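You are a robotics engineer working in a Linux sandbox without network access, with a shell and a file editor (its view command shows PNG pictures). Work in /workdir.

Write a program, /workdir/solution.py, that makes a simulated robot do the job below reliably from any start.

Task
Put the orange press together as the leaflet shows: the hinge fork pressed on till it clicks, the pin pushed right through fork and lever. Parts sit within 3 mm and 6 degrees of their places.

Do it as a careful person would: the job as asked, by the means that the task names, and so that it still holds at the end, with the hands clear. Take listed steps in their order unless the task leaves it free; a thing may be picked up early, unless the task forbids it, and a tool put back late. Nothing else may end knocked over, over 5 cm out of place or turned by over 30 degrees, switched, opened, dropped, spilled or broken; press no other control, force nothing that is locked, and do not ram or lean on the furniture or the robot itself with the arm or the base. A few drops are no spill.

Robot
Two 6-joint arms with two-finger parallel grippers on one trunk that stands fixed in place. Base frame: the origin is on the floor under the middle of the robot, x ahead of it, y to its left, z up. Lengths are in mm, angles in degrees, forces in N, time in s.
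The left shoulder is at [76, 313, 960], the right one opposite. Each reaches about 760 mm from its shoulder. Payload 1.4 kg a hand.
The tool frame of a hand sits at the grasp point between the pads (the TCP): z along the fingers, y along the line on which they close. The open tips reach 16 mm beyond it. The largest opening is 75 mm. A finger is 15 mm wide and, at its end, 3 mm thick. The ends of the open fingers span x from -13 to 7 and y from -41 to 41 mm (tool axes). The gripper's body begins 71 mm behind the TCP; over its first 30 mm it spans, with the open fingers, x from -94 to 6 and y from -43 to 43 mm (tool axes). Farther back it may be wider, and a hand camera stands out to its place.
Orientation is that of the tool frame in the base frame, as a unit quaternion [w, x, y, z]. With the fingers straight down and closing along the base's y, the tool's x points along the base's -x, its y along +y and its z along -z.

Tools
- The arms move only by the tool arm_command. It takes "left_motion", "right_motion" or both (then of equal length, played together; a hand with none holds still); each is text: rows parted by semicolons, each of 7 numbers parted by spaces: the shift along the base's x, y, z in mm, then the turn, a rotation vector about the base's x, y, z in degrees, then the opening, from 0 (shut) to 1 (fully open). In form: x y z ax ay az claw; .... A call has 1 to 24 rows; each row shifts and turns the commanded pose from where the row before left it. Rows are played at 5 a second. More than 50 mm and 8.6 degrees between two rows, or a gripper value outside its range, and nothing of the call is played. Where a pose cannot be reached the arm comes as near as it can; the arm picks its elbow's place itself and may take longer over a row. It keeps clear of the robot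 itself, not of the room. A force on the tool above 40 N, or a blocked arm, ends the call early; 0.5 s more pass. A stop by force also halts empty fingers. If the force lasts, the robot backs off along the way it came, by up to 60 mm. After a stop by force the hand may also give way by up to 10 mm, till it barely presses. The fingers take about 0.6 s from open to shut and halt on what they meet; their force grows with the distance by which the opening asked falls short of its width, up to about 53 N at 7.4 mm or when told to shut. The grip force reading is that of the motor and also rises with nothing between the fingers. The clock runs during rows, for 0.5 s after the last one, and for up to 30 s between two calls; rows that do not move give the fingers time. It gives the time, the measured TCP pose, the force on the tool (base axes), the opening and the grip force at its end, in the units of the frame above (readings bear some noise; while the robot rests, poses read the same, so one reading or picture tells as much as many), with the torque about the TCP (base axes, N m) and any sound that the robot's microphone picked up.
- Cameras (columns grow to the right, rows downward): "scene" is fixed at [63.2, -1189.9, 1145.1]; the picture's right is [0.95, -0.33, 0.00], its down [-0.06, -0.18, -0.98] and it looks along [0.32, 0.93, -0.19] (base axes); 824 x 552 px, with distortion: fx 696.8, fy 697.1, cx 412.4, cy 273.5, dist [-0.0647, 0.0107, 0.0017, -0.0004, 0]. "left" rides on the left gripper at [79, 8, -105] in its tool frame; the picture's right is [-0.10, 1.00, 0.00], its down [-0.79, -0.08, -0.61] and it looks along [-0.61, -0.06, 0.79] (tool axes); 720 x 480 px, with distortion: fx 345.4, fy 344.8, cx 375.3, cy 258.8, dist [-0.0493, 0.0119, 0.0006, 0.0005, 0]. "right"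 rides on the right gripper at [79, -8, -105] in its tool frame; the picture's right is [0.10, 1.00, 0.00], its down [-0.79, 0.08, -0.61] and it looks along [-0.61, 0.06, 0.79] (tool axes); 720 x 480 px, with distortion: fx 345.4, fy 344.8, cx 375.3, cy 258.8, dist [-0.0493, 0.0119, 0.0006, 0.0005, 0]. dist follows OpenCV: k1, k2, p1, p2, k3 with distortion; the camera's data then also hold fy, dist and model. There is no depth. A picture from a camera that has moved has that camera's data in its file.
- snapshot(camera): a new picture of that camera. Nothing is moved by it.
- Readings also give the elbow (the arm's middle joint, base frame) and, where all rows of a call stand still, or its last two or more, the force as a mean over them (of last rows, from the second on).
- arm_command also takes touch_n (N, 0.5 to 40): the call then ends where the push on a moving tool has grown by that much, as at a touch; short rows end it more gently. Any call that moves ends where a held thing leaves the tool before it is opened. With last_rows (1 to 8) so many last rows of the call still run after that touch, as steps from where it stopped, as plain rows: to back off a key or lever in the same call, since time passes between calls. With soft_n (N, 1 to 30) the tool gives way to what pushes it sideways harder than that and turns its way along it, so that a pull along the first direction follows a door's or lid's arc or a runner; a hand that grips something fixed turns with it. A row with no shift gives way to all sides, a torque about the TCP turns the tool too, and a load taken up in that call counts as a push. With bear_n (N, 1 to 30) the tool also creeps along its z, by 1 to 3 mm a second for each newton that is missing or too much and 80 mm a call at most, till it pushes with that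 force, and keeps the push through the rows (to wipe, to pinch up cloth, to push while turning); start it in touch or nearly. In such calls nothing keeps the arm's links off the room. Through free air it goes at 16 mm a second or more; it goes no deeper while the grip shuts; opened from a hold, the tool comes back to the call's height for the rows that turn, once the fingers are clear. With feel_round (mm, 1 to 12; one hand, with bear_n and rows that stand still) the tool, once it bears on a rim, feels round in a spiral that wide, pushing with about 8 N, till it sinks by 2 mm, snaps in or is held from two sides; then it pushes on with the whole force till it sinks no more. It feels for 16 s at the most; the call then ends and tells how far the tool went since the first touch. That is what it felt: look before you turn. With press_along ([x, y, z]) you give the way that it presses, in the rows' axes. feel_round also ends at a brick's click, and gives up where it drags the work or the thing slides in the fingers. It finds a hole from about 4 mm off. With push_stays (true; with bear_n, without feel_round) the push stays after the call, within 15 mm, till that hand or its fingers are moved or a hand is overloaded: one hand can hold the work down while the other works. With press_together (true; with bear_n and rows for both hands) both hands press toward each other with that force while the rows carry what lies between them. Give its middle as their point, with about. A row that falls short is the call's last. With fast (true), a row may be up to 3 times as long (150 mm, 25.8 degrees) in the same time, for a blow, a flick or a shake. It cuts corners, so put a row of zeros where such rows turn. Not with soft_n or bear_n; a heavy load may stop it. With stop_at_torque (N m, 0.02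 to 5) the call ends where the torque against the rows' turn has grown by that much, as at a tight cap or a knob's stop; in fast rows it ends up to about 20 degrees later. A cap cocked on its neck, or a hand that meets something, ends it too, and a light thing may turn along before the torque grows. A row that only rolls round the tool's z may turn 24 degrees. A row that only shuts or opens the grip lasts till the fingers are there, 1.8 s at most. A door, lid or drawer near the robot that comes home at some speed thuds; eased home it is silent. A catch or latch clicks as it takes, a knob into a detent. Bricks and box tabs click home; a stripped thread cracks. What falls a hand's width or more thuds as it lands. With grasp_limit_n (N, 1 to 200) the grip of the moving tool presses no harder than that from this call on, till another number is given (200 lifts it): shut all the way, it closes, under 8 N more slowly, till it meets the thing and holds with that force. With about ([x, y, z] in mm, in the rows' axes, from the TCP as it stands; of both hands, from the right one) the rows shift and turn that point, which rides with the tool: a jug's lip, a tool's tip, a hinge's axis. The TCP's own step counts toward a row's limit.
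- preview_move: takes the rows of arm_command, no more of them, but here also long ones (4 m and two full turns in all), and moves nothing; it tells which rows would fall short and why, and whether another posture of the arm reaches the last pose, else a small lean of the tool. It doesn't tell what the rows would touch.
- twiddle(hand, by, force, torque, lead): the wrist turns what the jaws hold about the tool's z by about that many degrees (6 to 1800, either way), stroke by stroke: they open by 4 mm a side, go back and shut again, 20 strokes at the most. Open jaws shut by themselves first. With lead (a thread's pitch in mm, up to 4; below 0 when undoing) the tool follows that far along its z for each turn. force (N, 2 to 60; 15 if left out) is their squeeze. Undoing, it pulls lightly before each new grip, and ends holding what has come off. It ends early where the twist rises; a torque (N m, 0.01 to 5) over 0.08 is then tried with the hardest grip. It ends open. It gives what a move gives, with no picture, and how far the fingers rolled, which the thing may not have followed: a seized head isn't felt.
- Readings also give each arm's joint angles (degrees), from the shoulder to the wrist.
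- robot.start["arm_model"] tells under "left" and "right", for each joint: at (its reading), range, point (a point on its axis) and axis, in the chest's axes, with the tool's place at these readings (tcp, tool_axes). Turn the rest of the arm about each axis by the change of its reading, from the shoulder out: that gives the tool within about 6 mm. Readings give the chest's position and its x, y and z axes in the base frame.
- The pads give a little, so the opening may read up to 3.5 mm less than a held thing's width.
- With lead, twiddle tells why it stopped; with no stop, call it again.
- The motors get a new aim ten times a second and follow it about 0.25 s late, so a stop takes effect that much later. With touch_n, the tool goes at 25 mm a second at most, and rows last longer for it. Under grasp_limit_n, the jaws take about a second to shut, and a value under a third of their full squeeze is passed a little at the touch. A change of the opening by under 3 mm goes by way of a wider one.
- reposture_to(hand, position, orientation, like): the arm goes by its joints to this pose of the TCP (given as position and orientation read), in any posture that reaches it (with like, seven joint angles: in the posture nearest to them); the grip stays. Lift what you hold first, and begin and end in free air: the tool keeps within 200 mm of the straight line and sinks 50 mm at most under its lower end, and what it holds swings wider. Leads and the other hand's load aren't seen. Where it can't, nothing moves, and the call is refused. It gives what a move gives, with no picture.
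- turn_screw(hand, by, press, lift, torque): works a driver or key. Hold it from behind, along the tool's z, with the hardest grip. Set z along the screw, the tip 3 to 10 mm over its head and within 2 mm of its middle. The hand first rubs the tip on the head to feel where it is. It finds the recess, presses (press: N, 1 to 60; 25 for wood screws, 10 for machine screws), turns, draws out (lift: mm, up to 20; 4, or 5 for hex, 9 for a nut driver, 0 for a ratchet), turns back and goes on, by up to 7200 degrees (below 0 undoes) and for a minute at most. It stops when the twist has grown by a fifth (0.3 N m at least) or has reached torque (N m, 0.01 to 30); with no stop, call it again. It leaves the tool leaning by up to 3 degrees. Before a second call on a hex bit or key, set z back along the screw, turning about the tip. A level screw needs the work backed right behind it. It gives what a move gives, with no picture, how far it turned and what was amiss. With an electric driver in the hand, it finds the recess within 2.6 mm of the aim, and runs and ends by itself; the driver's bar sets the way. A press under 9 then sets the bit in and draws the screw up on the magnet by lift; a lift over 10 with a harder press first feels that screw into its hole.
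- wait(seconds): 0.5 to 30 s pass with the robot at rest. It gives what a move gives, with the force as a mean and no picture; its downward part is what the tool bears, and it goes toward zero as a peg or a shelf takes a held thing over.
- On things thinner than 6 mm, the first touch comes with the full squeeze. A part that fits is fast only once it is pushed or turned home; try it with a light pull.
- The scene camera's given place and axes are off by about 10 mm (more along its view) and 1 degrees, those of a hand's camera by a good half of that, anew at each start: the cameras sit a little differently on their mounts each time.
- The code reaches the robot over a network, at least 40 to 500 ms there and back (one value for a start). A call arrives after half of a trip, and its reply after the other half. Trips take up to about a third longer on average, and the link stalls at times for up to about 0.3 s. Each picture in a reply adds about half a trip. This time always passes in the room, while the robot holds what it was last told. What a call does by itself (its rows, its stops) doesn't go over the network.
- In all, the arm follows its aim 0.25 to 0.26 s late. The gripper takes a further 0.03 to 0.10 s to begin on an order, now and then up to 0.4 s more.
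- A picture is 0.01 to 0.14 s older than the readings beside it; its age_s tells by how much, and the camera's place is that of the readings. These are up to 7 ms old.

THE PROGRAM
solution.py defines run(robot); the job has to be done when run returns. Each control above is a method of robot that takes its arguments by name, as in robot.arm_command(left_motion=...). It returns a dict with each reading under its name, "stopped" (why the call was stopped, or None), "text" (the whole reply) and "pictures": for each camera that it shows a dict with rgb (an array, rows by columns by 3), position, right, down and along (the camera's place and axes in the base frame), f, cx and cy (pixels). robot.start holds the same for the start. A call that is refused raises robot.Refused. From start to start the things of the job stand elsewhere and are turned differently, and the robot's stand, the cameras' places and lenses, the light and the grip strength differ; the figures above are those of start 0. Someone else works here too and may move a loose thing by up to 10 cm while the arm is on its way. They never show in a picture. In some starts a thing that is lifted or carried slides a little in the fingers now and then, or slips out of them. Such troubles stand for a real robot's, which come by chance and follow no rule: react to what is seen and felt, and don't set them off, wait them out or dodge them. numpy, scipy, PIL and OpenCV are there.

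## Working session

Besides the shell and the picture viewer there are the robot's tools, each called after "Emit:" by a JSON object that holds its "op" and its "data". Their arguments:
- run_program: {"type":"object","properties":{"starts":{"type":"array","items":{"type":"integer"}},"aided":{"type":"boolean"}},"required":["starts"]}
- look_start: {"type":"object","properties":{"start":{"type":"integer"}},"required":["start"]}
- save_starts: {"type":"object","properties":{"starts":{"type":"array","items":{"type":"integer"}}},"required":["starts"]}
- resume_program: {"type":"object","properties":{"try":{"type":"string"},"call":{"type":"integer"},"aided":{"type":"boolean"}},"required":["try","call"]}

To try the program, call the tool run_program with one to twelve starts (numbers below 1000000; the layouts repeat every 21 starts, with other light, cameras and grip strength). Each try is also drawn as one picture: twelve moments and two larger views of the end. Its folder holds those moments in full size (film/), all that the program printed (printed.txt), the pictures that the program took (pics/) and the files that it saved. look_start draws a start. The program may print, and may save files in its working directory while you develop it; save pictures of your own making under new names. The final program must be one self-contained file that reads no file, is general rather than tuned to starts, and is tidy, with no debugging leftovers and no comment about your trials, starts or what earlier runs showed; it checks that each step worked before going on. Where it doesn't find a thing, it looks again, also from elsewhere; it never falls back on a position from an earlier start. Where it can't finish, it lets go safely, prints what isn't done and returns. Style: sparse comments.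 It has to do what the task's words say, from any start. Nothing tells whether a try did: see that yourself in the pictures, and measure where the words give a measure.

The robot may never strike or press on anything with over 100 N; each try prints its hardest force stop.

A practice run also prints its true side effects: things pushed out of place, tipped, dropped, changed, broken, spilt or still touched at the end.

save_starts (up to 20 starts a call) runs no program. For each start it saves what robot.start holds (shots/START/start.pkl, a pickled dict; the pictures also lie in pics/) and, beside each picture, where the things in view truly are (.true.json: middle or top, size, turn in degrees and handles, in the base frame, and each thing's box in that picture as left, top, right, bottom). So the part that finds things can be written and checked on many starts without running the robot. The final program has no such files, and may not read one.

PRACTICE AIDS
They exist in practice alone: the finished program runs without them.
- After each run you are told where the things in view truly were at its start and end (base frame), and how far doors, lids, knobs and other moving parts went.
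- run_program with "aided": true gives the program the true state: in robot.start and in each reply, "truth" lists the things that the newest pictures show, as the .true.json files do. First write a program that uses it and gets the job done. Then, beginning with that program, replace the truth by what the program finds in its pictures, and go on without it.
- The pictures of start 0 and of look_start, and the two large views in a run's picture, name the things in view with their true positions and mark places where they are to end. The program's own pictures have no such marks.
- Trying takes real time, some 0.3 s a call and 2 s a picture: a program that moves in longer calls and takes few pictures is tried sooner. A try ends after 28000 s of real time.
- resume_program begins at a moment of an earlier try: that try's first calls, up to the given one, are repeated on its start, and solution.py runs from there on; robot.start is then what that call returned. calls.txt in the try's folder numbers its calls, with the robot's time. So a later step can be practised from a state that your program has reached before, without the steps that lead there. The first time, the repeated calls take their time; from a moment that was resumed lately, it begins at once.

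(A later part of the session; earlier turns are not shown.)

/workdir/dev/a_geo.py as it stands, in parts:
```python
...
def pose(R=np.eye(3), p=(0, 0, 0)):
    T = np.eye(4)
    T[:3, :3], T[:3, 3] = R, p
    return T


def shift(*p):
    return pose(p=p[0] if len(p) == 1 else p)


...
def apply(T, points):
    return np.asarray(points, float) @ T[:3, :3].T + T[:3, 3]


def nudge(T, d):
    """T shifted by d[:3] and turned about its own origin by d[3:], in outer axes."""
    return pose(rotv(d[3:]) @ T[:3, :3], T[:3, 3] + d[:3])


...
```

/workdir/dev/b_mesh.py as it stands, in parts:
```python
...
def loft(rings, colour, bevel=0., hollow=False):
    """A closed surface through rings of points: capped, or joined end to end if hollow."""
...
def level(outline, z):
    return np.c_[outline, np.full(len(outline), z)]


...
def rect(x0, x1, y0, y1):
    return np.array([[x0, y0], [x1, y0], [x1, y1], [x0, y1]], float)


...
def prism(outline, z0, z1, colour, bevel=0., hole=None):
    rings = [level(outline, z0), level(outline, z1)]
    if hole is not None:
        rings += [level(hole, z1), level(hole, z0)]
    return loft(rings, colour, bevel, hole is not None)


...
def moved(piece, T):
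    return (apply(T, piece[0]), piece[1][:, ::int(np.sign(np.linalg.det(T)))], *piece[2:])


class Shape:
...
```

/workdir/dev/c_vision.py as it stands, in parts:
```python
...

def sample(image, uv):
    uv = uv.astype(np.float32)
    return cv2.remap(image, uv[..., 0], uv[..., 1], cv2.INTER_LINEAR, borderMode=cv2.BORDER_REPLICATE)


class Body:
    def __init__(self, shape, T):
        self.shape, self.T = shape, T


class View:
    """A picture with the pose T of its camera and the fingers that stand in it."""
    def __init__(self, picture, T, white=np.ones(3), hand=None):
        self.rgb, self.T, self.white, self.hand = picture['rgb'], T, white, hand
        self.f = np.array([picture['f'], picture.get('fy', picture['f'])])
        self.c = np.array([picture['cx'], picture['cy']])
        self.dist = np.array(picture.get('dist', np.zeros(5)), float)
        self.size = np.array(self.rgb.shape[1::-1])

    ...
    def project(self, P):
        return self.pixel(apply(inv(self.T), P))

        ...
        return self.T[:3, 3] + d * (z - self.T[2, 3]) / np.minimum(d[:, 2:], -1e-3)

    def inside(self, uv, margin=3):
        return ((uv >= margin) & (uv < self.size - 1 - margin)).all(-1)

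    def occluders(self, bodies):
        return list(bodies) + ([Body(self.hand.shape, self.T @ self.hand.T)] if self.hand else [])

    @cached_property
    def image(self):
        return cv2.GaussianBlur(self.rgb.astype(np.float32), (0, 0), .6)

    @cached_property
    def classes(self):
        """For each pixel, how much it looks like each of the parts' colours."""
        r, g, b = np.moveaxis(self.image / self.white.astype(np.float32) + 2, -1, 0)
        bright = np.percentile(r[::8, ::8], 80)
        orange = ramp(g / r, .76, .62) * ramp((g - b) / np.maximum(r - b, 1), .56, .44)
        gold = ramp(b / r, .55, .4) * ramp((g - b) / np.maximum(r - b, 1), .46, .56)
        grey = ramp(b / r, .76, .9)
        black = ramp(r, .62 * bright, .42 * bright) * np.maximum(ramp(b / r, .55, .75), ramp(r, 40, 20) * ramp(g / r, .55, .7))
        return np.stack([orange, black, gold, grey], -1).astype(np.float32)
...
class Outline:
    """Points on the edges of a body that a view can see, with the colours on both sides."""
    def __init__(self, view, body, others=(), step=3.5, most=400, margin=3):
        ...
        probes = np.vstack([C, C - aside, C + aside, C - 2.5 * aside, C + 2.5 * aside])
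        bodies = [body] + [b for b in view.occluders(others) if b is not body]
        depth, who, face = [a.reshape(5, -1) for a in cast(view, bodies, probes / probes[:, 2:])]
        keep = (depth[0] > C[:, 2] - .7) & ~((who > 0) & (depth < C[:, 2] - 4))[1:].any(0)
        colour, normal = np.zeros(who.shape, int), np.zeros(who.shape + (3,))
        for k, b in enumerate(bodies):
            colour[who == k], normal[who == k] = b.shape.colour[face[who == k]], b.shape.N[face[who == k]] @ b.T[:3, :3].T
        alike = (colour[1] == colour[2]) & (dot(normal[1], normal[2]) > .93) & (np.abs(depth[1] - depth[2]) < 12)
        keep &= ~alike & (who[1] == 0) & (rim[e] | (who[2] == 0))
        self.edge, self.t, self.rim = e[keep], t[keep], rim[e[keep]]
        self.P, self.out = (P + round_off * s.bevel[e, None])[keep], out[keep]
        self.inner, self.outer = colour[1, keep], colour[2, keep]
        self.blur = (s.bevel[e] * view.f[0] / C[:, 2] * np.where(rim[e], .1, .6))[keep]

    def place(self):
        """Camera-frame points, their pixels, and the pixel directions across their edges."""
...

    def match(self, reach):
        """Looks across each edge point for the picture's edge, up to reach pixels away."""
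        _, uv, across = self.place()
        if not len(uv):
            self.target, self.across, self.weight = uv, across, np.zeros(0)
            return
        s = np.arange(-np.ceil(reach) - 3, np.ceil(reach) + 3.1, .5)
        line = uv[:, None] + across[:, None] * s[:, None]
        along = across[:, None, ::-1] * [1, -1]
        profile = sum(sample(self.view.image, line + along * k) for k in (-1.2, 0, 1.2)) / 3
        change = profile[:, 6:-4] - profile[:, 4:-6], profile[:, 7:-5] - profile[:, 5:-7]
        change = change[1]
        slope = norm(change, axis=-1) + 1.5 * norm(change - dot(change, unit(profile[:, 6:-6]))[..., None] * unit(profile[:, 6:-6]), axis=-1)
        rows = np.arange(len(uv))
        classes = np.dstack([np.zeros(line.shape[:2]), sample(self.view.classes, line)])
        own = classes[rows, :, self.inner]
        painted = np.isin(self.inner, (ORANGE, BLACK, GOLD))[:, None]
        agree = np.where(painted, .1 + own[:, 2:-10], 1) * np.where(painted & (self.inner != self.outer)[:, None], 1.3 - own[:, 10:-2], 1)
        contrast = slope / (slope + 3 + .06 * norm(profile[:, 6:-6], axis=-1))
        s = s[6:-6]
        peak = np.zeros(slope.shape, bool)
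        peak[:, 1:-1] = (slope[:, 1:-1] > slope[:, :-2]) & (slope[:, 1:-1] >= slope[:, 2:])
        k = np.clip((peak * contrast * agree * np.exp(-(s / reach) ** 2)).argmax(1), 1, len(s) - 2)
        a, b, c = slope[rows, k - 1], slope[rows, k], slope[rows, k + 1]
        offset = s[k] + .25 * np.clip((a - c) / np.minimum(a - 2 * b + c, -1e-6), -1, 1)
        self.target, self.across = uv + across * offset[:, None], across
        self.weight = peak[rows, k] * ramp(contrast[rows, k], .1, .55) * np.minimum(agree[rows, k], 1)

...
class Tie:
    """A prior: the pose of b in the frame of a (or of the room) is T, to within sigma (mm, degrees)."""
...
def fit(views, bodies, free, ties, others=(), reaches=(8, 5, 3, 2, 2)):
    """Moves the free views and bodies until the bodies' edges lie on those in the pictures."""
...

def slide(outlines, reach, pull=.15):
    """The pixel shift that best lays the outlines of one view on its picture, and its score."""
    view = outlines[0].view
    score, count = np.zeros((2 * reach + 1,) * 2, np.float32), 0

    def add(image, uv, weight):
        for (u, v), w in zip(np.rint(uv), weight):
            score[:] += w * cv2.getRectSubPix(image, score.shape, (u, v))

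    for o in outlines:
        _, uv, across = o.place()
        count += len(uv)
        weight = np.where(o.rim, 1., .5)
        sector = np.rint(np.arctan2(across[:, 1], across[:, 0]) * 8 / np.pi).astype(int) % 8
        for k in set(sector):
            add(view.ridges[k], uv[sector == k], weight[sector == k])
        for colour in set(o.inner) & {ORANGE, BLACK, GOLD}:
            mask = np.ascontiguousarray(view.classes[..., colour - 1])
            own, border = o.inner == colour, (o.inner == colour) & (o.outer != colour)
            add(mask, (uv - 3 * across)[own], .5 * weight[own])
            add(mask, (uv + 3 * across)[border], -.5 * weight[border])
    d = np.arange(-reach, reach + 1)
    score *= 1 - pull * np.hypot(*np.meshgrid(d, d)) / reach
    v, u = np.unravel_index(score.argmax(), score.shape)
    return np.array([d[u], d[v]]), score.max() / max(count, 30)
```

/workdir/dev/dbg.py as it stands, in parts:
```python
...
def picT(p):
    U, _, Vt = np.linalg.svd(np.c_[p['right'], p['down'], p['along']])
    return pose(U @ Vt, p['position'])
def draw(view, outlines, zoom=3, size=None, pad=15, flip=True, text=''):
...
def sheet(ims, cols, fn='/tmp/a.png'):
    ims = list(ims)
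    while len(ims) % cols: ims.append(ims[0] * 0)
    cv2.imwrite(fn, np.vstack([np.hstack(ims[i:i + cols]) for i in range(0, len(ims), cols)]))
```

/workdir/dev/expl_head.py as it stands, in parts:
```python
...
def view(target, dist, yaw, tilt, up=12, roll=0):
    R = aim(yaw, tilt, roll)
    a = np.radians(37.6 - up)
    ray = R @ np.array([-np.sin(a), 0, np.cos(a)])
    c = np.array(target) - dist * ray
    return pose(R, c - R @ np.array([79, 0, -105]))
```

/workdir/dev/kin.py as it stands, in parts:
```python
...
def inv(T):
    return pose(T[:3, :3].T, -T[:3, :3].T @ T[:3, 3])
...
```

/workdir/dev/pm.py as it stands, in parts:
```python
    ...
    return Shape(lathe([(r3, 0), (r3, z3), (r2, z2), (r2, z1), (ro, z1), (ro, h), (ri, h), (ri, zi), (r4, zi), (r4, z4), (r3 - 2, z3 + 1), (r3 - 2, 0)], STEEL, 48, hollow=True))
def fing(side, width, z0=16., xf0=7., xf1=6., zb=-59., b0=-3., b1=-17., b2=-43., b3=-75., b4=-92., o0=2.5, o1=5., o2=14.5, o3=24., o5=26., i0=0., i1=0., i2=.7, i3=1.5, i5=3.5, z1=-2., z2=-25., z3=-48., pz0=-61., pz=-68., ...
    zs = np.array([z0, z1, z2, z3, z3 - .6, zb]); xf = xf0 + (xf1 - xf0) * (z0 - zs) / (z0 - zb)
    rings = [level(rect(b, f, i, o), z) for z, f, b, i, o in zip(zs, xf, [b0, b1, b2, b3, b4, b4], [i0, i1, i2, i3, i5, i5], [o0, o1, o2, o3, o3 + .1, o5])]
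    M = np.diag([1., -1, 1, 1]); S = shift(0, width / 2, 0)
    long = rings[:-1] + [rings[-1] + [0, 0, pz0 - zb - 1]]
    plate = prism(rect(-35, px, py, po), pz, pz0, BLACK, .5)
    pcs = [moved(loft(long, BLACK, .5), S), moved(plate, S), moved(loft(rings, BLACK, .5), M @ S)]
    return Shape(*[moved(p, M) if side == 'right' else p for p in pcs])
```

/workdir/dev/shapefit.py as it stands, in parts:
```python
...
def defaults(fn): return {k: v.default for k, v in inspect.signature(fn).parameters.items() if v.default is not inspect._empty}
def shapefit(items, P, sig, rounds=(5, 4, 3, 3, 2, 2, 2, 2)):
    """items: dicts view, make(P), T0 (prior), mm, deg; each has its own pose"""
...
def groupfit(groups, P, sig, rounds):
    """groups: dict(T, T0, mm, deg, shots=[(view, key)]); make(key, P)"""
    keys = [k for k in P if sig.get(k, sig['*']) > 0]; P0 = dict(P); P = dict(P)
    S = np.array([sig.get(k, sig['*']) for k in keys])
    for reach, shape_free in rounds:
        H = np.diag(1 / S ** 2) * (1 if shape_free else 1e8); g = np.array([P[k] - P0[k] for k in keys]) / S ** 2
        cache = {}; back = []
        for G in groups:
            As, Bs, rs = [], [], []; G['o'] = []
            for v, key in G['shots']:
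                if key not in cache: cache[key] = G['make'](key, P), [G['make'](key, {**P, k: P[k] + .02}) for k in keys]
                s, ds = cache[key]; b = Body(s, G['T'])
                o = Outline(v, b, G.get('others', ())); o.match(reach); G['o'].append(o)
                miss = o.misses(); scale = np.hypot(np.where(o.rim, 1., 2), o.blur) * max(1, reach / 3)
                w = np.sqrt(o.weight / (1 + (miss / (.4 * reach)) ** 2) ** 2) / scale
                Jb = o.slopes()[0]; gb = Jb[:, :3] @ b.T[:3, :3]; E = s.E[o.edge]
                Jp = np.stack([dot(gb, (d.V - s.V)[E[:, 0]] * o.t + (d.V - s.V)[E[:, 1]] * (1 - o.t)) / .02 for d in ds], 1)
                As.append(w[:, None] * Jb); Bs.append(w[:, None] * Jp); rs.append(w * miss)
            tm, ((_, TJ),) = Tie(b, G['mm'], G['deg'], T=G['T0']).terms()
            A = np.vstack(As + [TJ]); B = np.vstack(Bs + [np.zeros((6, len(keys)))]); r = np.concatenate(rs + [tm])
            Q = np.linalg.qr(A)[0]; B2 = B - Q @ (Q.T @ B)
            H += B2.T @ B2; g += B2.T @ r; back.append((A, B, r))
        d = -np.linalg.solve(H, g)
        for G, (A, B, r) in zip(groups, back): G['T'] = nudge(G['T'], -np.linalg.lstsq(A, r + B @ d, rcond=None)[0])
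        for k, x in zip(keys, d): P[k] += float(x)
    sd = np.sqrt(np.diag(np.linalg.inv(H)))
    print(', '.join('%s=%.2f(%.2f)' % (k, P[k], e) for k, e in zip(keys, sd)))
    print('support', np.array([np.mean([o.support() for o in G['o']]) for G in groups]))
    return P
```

View /tmp/a.png

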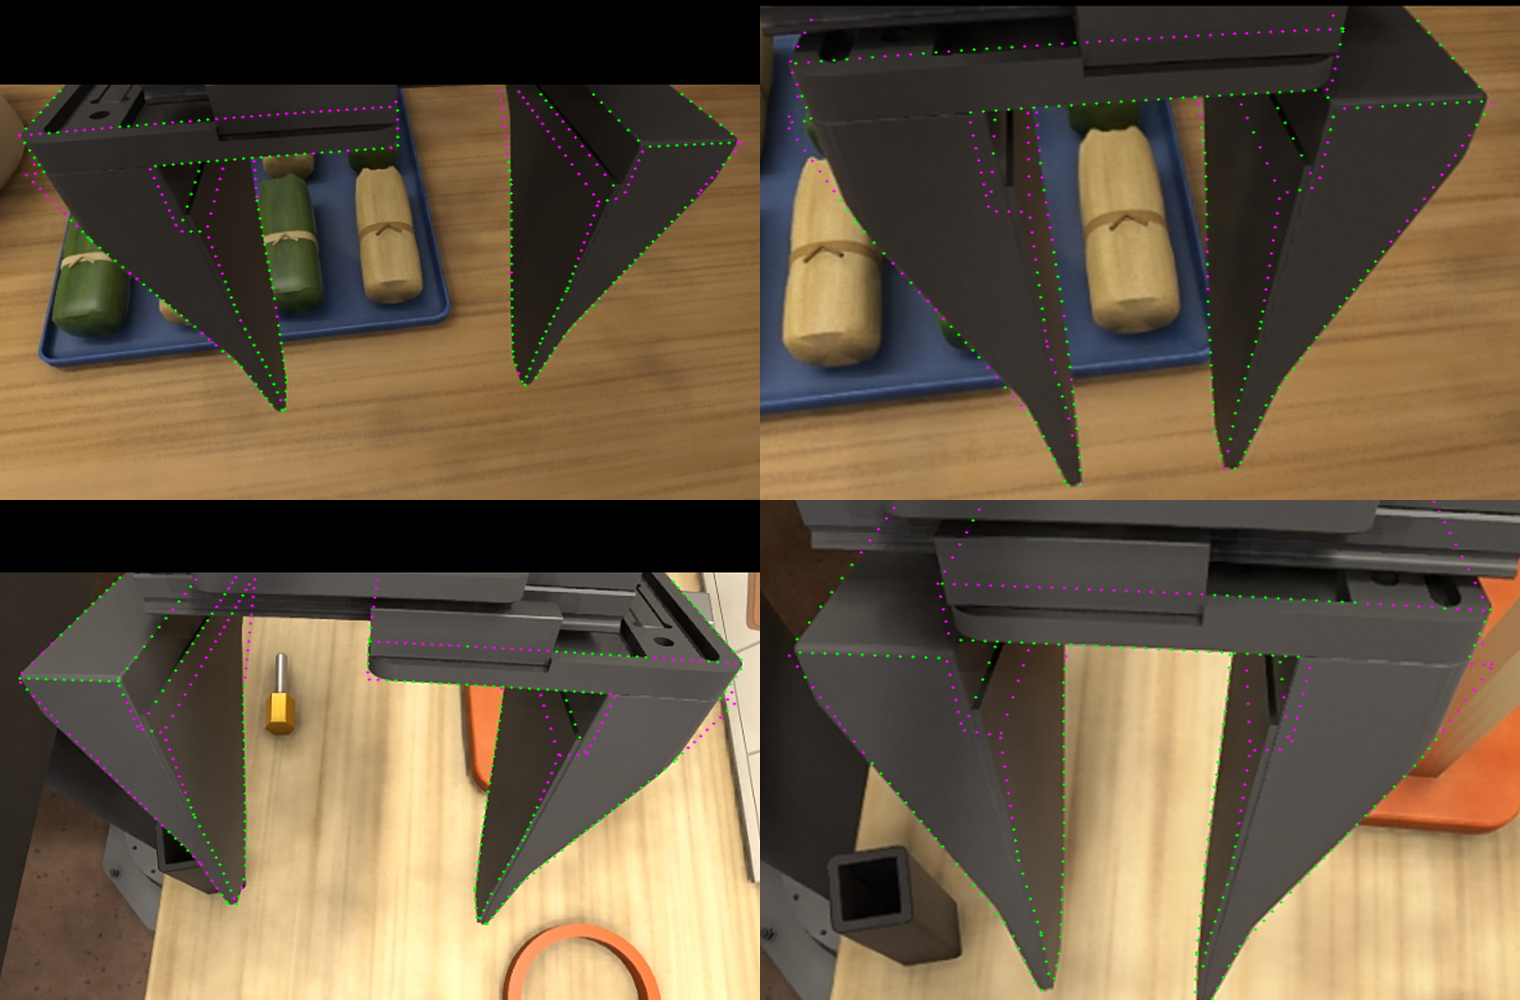

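```bash
cd /workdir/dev && python3 - <<'E'
s=open('pm.py').read()
s=s[:s.index('def fing')]+'''def fing(side, width, z0=16., xf0=7., xf1=6.7, zb=-60.4, b0=-4., b1=-21., b2=-43., b3=-75., b4=-92., o0=3.1, o1=6.2, o2=13.7, o3=25., o5=26.8, i0=0., i1=.3, i2=1., i3=2., i5=6.4, z1=-4.7, z2=-25., z3=-54., pz0=-62.2, pz=-70.5, py=-35.5, px=6.5, po=23.5, a2=13.7, a3=22., az=-46., a5=23.5):
    M = np.diag([1., -1, 1, 1]); S = shift(0, width / 2, 0)
    def blade(z3, zb, o2, o3, o5):
        zs = np.array([z0, z1, z2, z3, zb]); xf = xf0 + (xf1 - xf0) * (z0 - zs) / 76
        return loft([level(rect(b, f, i, o), z) for z, f, b, i, o in zip(zs, xf, [b0, b1, b2, b3, b4], [i0, i1, i2, i3, i5], [o0, o1, o2, o3, o5])], BLACK, .5)
    plate = prism(rect(-35, px, py, po), pz, pz0, BLACK, .5)
    pcs = [moved(blade(az, pz0 - 1, a2, a3, a5), S), moved(plate, S), moved(blade(z3, zb, o2, o3, o5), M @ S), prism(rect(-94, 3, -43, 43), -100, -72, OTHER), prism(rect(-40, -10, -43, 43), -72, -66, OTHER)]
    return Shape(*[moved(p, M) if side == 'right' else p for p in pcs])
'''
open('pm.py','w').write(s)
s=open('c_vision.py').read()
s=s[:s.index('def slide(')]+'''def slide(outlines, reach, pull=.15):
    """The pixel shift that best lays the outlines of one view on its picture, and its score."""
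    d = np.arange(-reach, reach + 1, 2.)
    shifts = np.stack(np.meshgrid(d, d), -1).reshape(-1, 2)
    score = sum(o.rate(o.place()[1] + shifts[:, None]) for o in outlines) * (1 - pull * norm(shifts, axis=1) / reach)
    return shifts[score.argmax()], score.max() / max(sum(len(o.P) for o in outlines), 30)
'''
s=s.replace('''    def match(self, reach):''','''    def rate(self, uv):
        """How well the picture bears out each row of pixel places for these points."""
        across, weight = self.place()[2], np.where(self.rim, 1., .5)
        sector = np.rint(np.arctan2(across[:, 1], across[:, 0]) * 8 / np.pi).astype(int) % 8
        looks = [(self.view.ridges[k], sector == k, 0, 1) for k in range(8)]
        for colour in set(self.inner) & {ORANGE, BLACK, GOLD}:
            mask, own = self.view.masks[colour - 1], self.inner == colour
            looks += [(mask, own, -3, .5), (mask, own & (self.outer != colour), 3, -.5)]
        return sum((gain * sample(image, uv[:, pick] + aside * across[pick], cv2.BORDER_CONSTANT) @ weight[pick]
                    for image, pick, aside, gain in looks if pick.any()), np.zeros(len(uv)))

    def match(self, reach):''')
s=s.replace('''def sample(image, uv):''','''def sample(image, uv, border=cv2.BORDER_REPLICATE):''').replace("borderMode=cv2.BORDER_REPLICATE)","borderMode=border)")
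s=s.replace('''    @cached_property
    def ridges''','''    @cached_property
    def masks(self):
        return cv2.split(self.classes)

    @cached_property
    def ridges''')
s=s.replace('''        change = profile[:, 6:-4] - profile[:, 4:-6], profile[:, 7:-5] - profile[:, 5:-7]
        change = change[1]
''','''        change = profile[:, 7:-5] - profile[:, 5:-7]
''')
s=s.replace("keep &= ~alike & (who[1] == 0) & (rim[e] | (who[2] == 0))","keep &= ~alike & (who[1] == 0) & (rim[e] | (who[2] == 0)) & (colour[1] != OTHER)\n        if body.rims_only:\n            keep &= who[2] != 0")
s=s.replace('''    def __init__(self, shape, T):
        self.shape, self.T = shape, T''','''    def __init__(self, shape, T, rims_only=False):
        self.shape, self.T, self.rims_only = shape, T, rims_only''')
open('c_vision.py','w').write(s)
s=open('shapefit.py').read()
s=s.replace("b = Body(s, G['T'])","b = Body(s, G['T'], G.get('rims', False))")
open('shapefit.py','w').write(s)
E
cat > /tmp/t.py <<'E'
exec(open('/workdir/dev/shapefit.py').read())
L=pickle.load(open('/workdir/runs/006_start1/log.pkl','rb'))
_,Ts=pickle.load(open('/tmp/fing.pkl','rb'))
mk=lambda key,P:fing(*key,**P)
G=[dict(T=Ts[k],T0=np.eye(4),mm=4,deg=.6,make=mk,rims=True,shots=[(View(l['pic'],inv(l['T'])@picT(l['pic']),white=np.array([1,.92,.85])),(l['cam'],l['w'])) for l in L[k:10:2]]) for k in (0,1)]
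sig={'*':2,'z0':0,'xf0':0,'i0':0,'z2':0,'b4':0,'b3':0,'b2':1,'i5':0,'i3':.5,'i2':.5}
P=groupfit(G,defaults(fing),sig,[(6,1),(6,1),(4,1),(4,1),(3,1),(3,1),(2,1),(2,1),(2,1)])
for s in range(21):
    d=pickle.load(open(f'/workdir/shots/{s}/start.pkl','rb'))
    for c in('left','right'):
        p=d['pictures'][c]; T=pose(Rotation.from_quat(np.roll(d[c+'_orientation'],-1)).as_matrix(),d[c+'_position'])
        v=View(p,inv(T)@picT(p)); b=Body(fing(c,75.,**P),np.eye(4),True)
        o=Outline(v,b,step=6)
        g=np.arange(-14,14.1,1.5); D=np.stack(np.meshgrid(g,g,g),-1).reshape(-1,3)
        t=time.time()
        sc=o.rate(v.project(o.P+D[:,None])); b.T=shift(D[sc.argmax()])
        (o,),cov=fit([v],[b],[b],[Tie(b,5,.6,T=np.eye(4))])
        G.append(dict(T=b.T,T0=np.eye(4),mm=5,deg=.6,make=mk,rims=True,shots=[(v,(c,75.))]))
        del v.ridges, v.masks
P=groupfit(G,P,sig,[(3,1),(3,1),(2,1),(2,1),(2,1)])
A=np.array([gap(np.eye(4),g['T'])*[1,1,1,57.3,57.3,57.3] for g in G[2:]])
print(A[0::2].mean(0),A[0::2].std(0)); print(A[1::2].mean(0),A[1::2].std(0)); print(A[2:4],[gap(np.eye(4),g['T'])*[1,1,1,57.3,57.3,57.3] for g in G[:2]], np.abs(A).max(0))
pickle.dump((P,[g['T'] for g in G]),open('/tmp/fing2.pkl','wb'))
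sheet([draw(o.view,[o],size=500)[100:400] for g in G[2:44:4]+G[3:4] for o in g['o']],3)
E
python3 /tmp/t.py
```

```text
xf1=7.51(0.41), zb=-61.23(0.35), b0=-5.52(0.68), b1=-24.93(0.98), b2=-42.35(0.76), o0=3.12(0.17), o1=6.88(0.23), o2=13.61(0.18), o3=25.42(0.21), o5=25.38(0.22), i1=0.41(0.11), i2=1.89(0.13), i3=2.66(0.15), z1=-7.80(0.76), z3=-53.14(0.52), pz0=-62.33(0.34), pz=-69.36(0.33), py=-35.24(0.16), px=6.66(0.47), po=23.89(0.23), a2=13.31(0.17), a3=22.90(0.18), az=-48.15(0.50), a5=23.43(0.18)
support [0.56 0.65]
xf1=7.15(0.18), zb=-61.41(0.15), b0=-5.51(0.26), b1=-28.50(0.49), b2=-42.41(0.51), o0=2.95(0.08), o1=7.63(0.10), o2=13.53(0.10), o3=25.28(0.13), o5=25.23(0.14), i1=0.65(0.09), i2=2.03(0.11), i3=3.25(0.13), z1=-10.74(0.31), z3=-53.25(0.22), pz0=-62.31(0.15), pz=-69.27(0.15), py=-35.12(0.08), px=6.21(0.21), po=24.28(0.14), a2=13.54(0.09), a3=23.46(0.10), az=-48.96(0.20), a5=23.65(0.11)
support [0.57 0.66 0.71 0.8  0.74 0.69 0.79 0.69 0.82 0.78 0.79 0.78 0.66 0.63 0.89 0.77 0.89 0.85 0.89 0.78 0.88 0.66 0.67 0.3  0.84 0.61 0.78 0.83 0.88 0.79 0.73 0.79 0.3
 0.59 0.74 0.82 0.82 0.58 0.83 0.68 0.88 0.83 0.66 0.77]
[-0.28 -1.14 -2.07  0.13  0.07 -0.03] [4.96 2.73 5.33 0.34 0.35 0.27]
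[-1.41  0.93  1.17  0.11 -0.21 -0.1 ] [4.96 3.39 4.48 0.33 0.44 0.32]
[[-2.15 -1.93 -6.85  0.63 -0.21 -0.82]
 [ 1.52 -1.55 -0.25  0.31 -0.24 -0.17]] [array([-2.64, -2.46, -7.11,  0.38, -0.34, -1.42]), array([ 1.61, -1.41, -0.06,  0.28, -0.26, -0.27])] [12.27  8.31 14.04  0.8   1.18  0.82]
```

View /tmp/a.png

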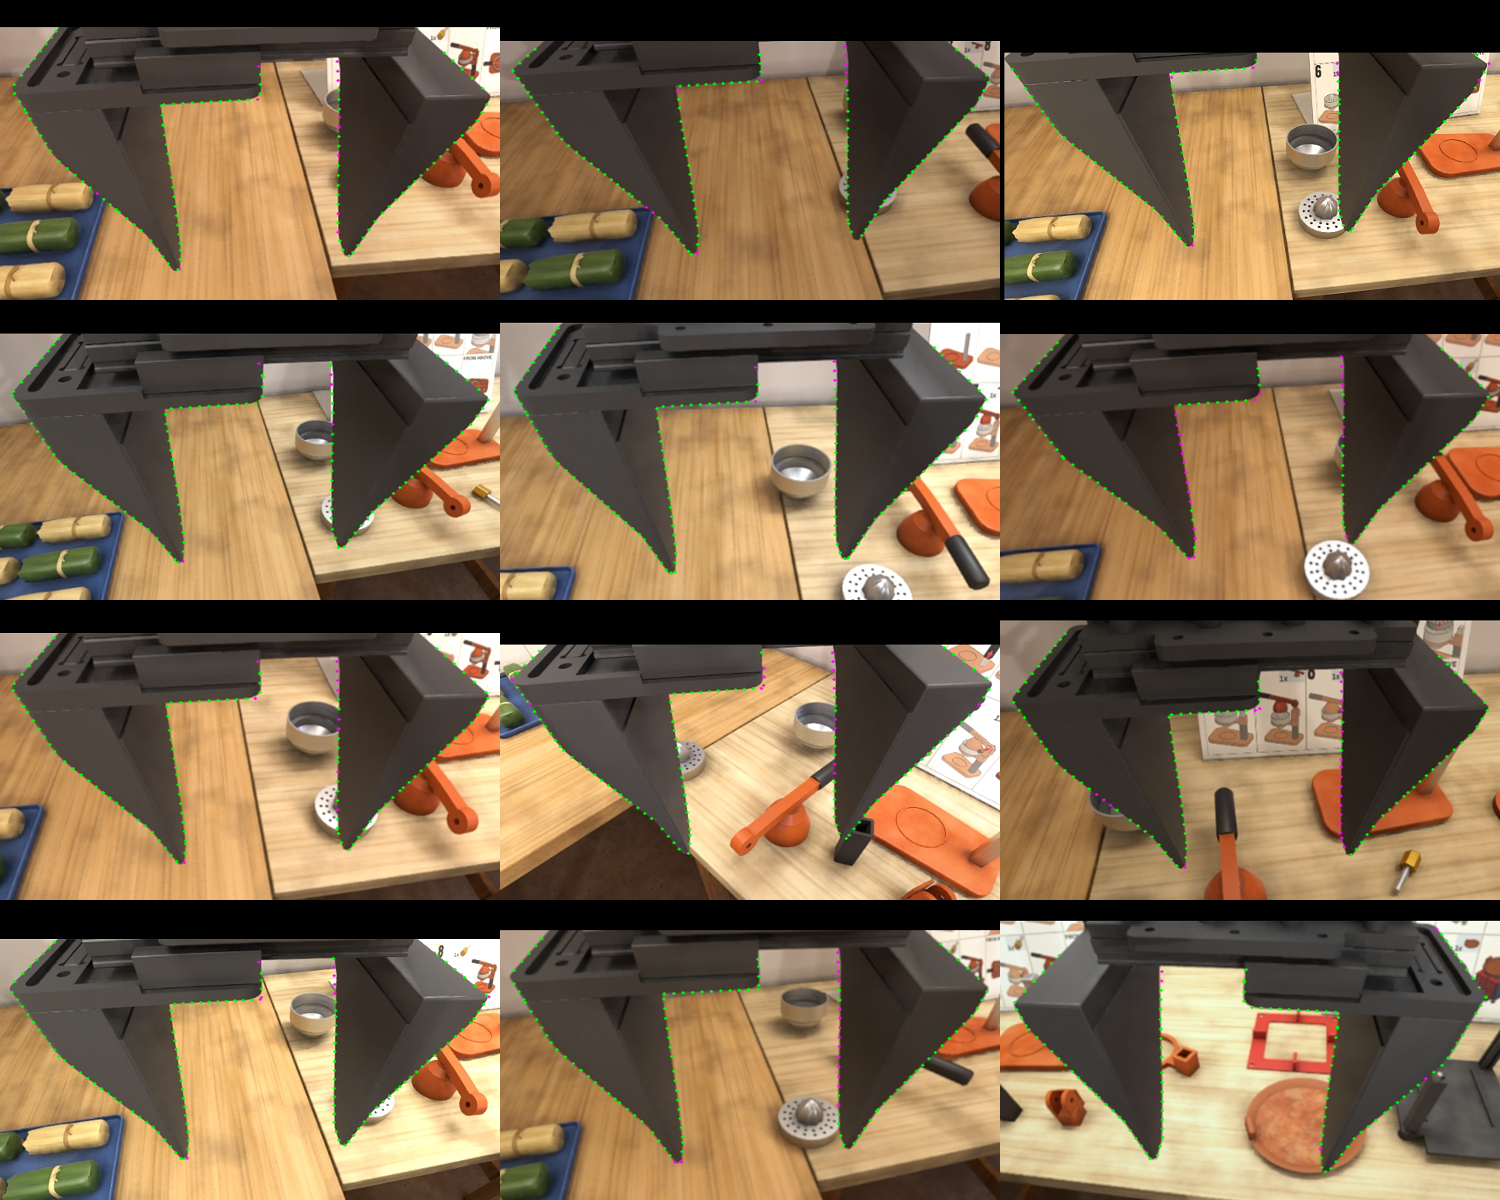

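```bash
cd /workdir/dev && python3 - <<'E'
import pickle,re
P,_=pickle.load(open('/tmp/fing2.pkl','rb'))
s=open('pm.py').read()
s=re.sub(r'def fing\(side, width, .*\):', 'def fing(side, width, '+', '.join('%s=%.1f'%kv for kv in P.items())+'):', s)
open('pm.py','w').write(s)
E
cat > partfit.py <<'E'
exec(open('/workdir/dev/shapefit.py').read())
L=pickle.load(open('/workdir/runs/005_start1/log.pkl','rb'))
MT={'left':nudge(np.eye(4),np.array([-2.15,-1.93,-6.85,.63/57.3,-.21/57.3,-.82/57.3])),'right':nudge(np.eye(4),np.array([1.52,-1.55,-.25,.31/57.3,-.24/57.3,-.17/57.3]))}
TRUE=dict(sleeve=(254,-203,14),ring=(468,-287,-135),funnel=(622,306,6),strainer=(316,342,-29),lever=(388,176,162),pin=(279,-75,5),fork=(265,-349,167),base=(465,-48,-90))
MK={n:globals()['m_'+n] for n in TRUE}
def mkview(l):
    p=l['pic']; cam=inv(MT[l['cam']])@inv(l['T'])@picT(p)
    return View(p,l['T']@cam,white=np.array([1,.92,.85]),hand=Body(fing(l['cam'],75.),inv(cam)))
def truepose(n,s=None):
    s=s or MK[n](); x,y,a=TRUE[n]
    return pose(rot(Z,a),[x,y,740])@shift(-s.middle[0],-s.middle[1],0)
def items_for(n,skip=(8,29,42,18)):
    out=[]; s=MK[n]()
    for i,l in enumerate(L):
        if l['name']!=n or i in skip: continue
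        v=mkview(l); b=Body(s,truepose(n)); T0=b.T.copy()
        o=Outline(v,b); d,sc=slide([o],36)
        c=apply(inv(v.T),apply(b.T,s.middle))
        b.T=shift(v.T[:3,:2]@(d*c[2]/v.f))@b.T
        fit([v],[b],[b],[Tie(b,10,3,T=T0)],reaches=(8,8,5,5,3))
        out.append(dict(view=v,make=lambda P:MK[n](**P),T0=T0,mm=10,deg=3,body=b,i=i))
    return out
if __name__=='__main__':
    SIG=dict(base={'*':3,'x1':0,'x0':0,'h':0,'gr':0,'gx':0,'cb':.3,'ci':.5,'ch':.5,'bev':1},sleeve={'*':1,'h':0,'bev':.5},ring={'*':1,'ro':0,'b2':0,'bev':.4},fork={'*':1.5,'bev':.4,'cbv':0,'yo':.2},
      pin={'*':1,'hr':0,'ch':.5},lever={'*':3,'er':1,'hr':.5,'w':.5,'ew':.5,'gb':.5},strainer={'*':2,'h':0,'bev':0,'r':.3},funnel={'*':2,'h':0,'ro':0})
    for n in sys.argv[1:]:
        print(n); it=items_for(n)
        P=shapefit(it,defaults(MK[n]),SIG[n]); s=MK[n](**P); print('size',np.ptp(s.V,axis=0))
        pickle.dump((P,[(x['i'],x['body'].T) for x in it]),open(f'/tmp/fit_{n}.pkl','wb'))
        sheet([draw(x['view'],[x['o']],size=380,text=str(x['i'])) for x in it],4,f'/tmp/{n}.png')
E
python3 partfit.py base sleeve ring fork pin lever strainer funnel; python3 -c "
import cv2,numpy as np
cv2.imwrite('/tmp/a.png',np.vstack([cv2.imread(f'/tmp/{n}.png')[:380] for n in ['base','sleeve','ring','fork']]))
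cv2.imwrite('/tmp/b.png',np.vstack([cv2.imread(f'/tmp/{n}.png')[:380] for n in ['pin','lever','strainer','funnel']]))"
```

```text
base
w0=64.60(0.20), w1=49.70(0.20), r=21.84(0.53), t=15.53(0.48), bev=4.13(0.68), c=18.20(0.14), cb=0.80(0.26), ch=1.31(0.42), ci=0.87(0.16)
support [0.88 0.85 0.85 0.37 0.87]
size [185.   125.41 145.  ]
sleeve
o=26.32(0.35), i=18.88(0.26), bev=0.64(0.26)
support [0.63 0.8  0.6  0.82 0.73 0.76 0.83]
size [26.32 26.32 74.  ]
ring
o=29.79(0.10), i=18.23(0.11), h=33.61(0.19), d=79.11(0.06), ri=39.49(0.03), t=9.53(0.10), aw=10.87(0.06), at=9.66(0.23), bev=0.64(0.20)
support [0.95 0.95 0.94 0.95 0.94 0.94 0.94]
size [141.51  95.    33.61]
fork
s=29.12(0.31), sh=25.61(0.45), ck=14.78(0.23), r=14.78(0.16), hz=41.72(0.57), yi=8.75(0.09), yo=14.98(0.14), hr=3.93(0.19), b0=16.65(0.19), b1=20.83(0.21), bz0=13.38(0.42), bz1=44.90(0.65), bw=14.83(0.16), bev=1.06(0.27)
support [0.92 0.91 0.93 0.88 0.93 0.93 0.97 0.91]
size [35.61 29.96 56.5 ]
pin
hl=22.09(0.20), r=3.99(0.07), l=35.96(0.41), ch=1.00(0.39)
support [0.92 0.67 0.94 0.86 0.59]
size [20.8  58.05 18.01]
lever
er=13.08(0.28), ez=54.27(0.81), w=7.86(0.08), hr=4.40(0.36), z0=45.40(0.67), z1=62.06(0.80), sl=1.81(0.30), gx=-141.56(1.36), ex=-199.78(1.74), gr=11.49(0.13), gz=50.78(0.78), d=81.31(0.75), r0=36.05(0.32), r1=34.68(0.33), r2=27.97(0.78), r3=24.65(0.78), r4=13.06(0.15), h2=30.43(1.57), h3=36.84(1.14), h4=46.00(0.66), ew=7.29(0.11), gb=2.29(0.46)
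support [0.68 0.68 0.76 0.64 0.67 0.68 0.69]
size [213.23  72.1   68.56]
strainer
r=42.96(0.27), t=18.98(0.24), c0=19.92(0.30), c1=18.78(0.18), c2=15.01(0.22), c3=6.75(0.51)
support [0.89 0.93 0.92 0.9  0.91 0.92 0.93]
size [85.91 85.91 50.  ]
funnel
ri=44.28(0.10), z1=34.62(0.22), r2=38.00(2.00), z2=26.00(2.00), r3=13.33(1.42), z3=7.41(1.58), zi=41.59(0.29), r4=34.82(0.30), z4=25.50(0.43)
support [0.76]
size [93.6 93.6 62. ]
```

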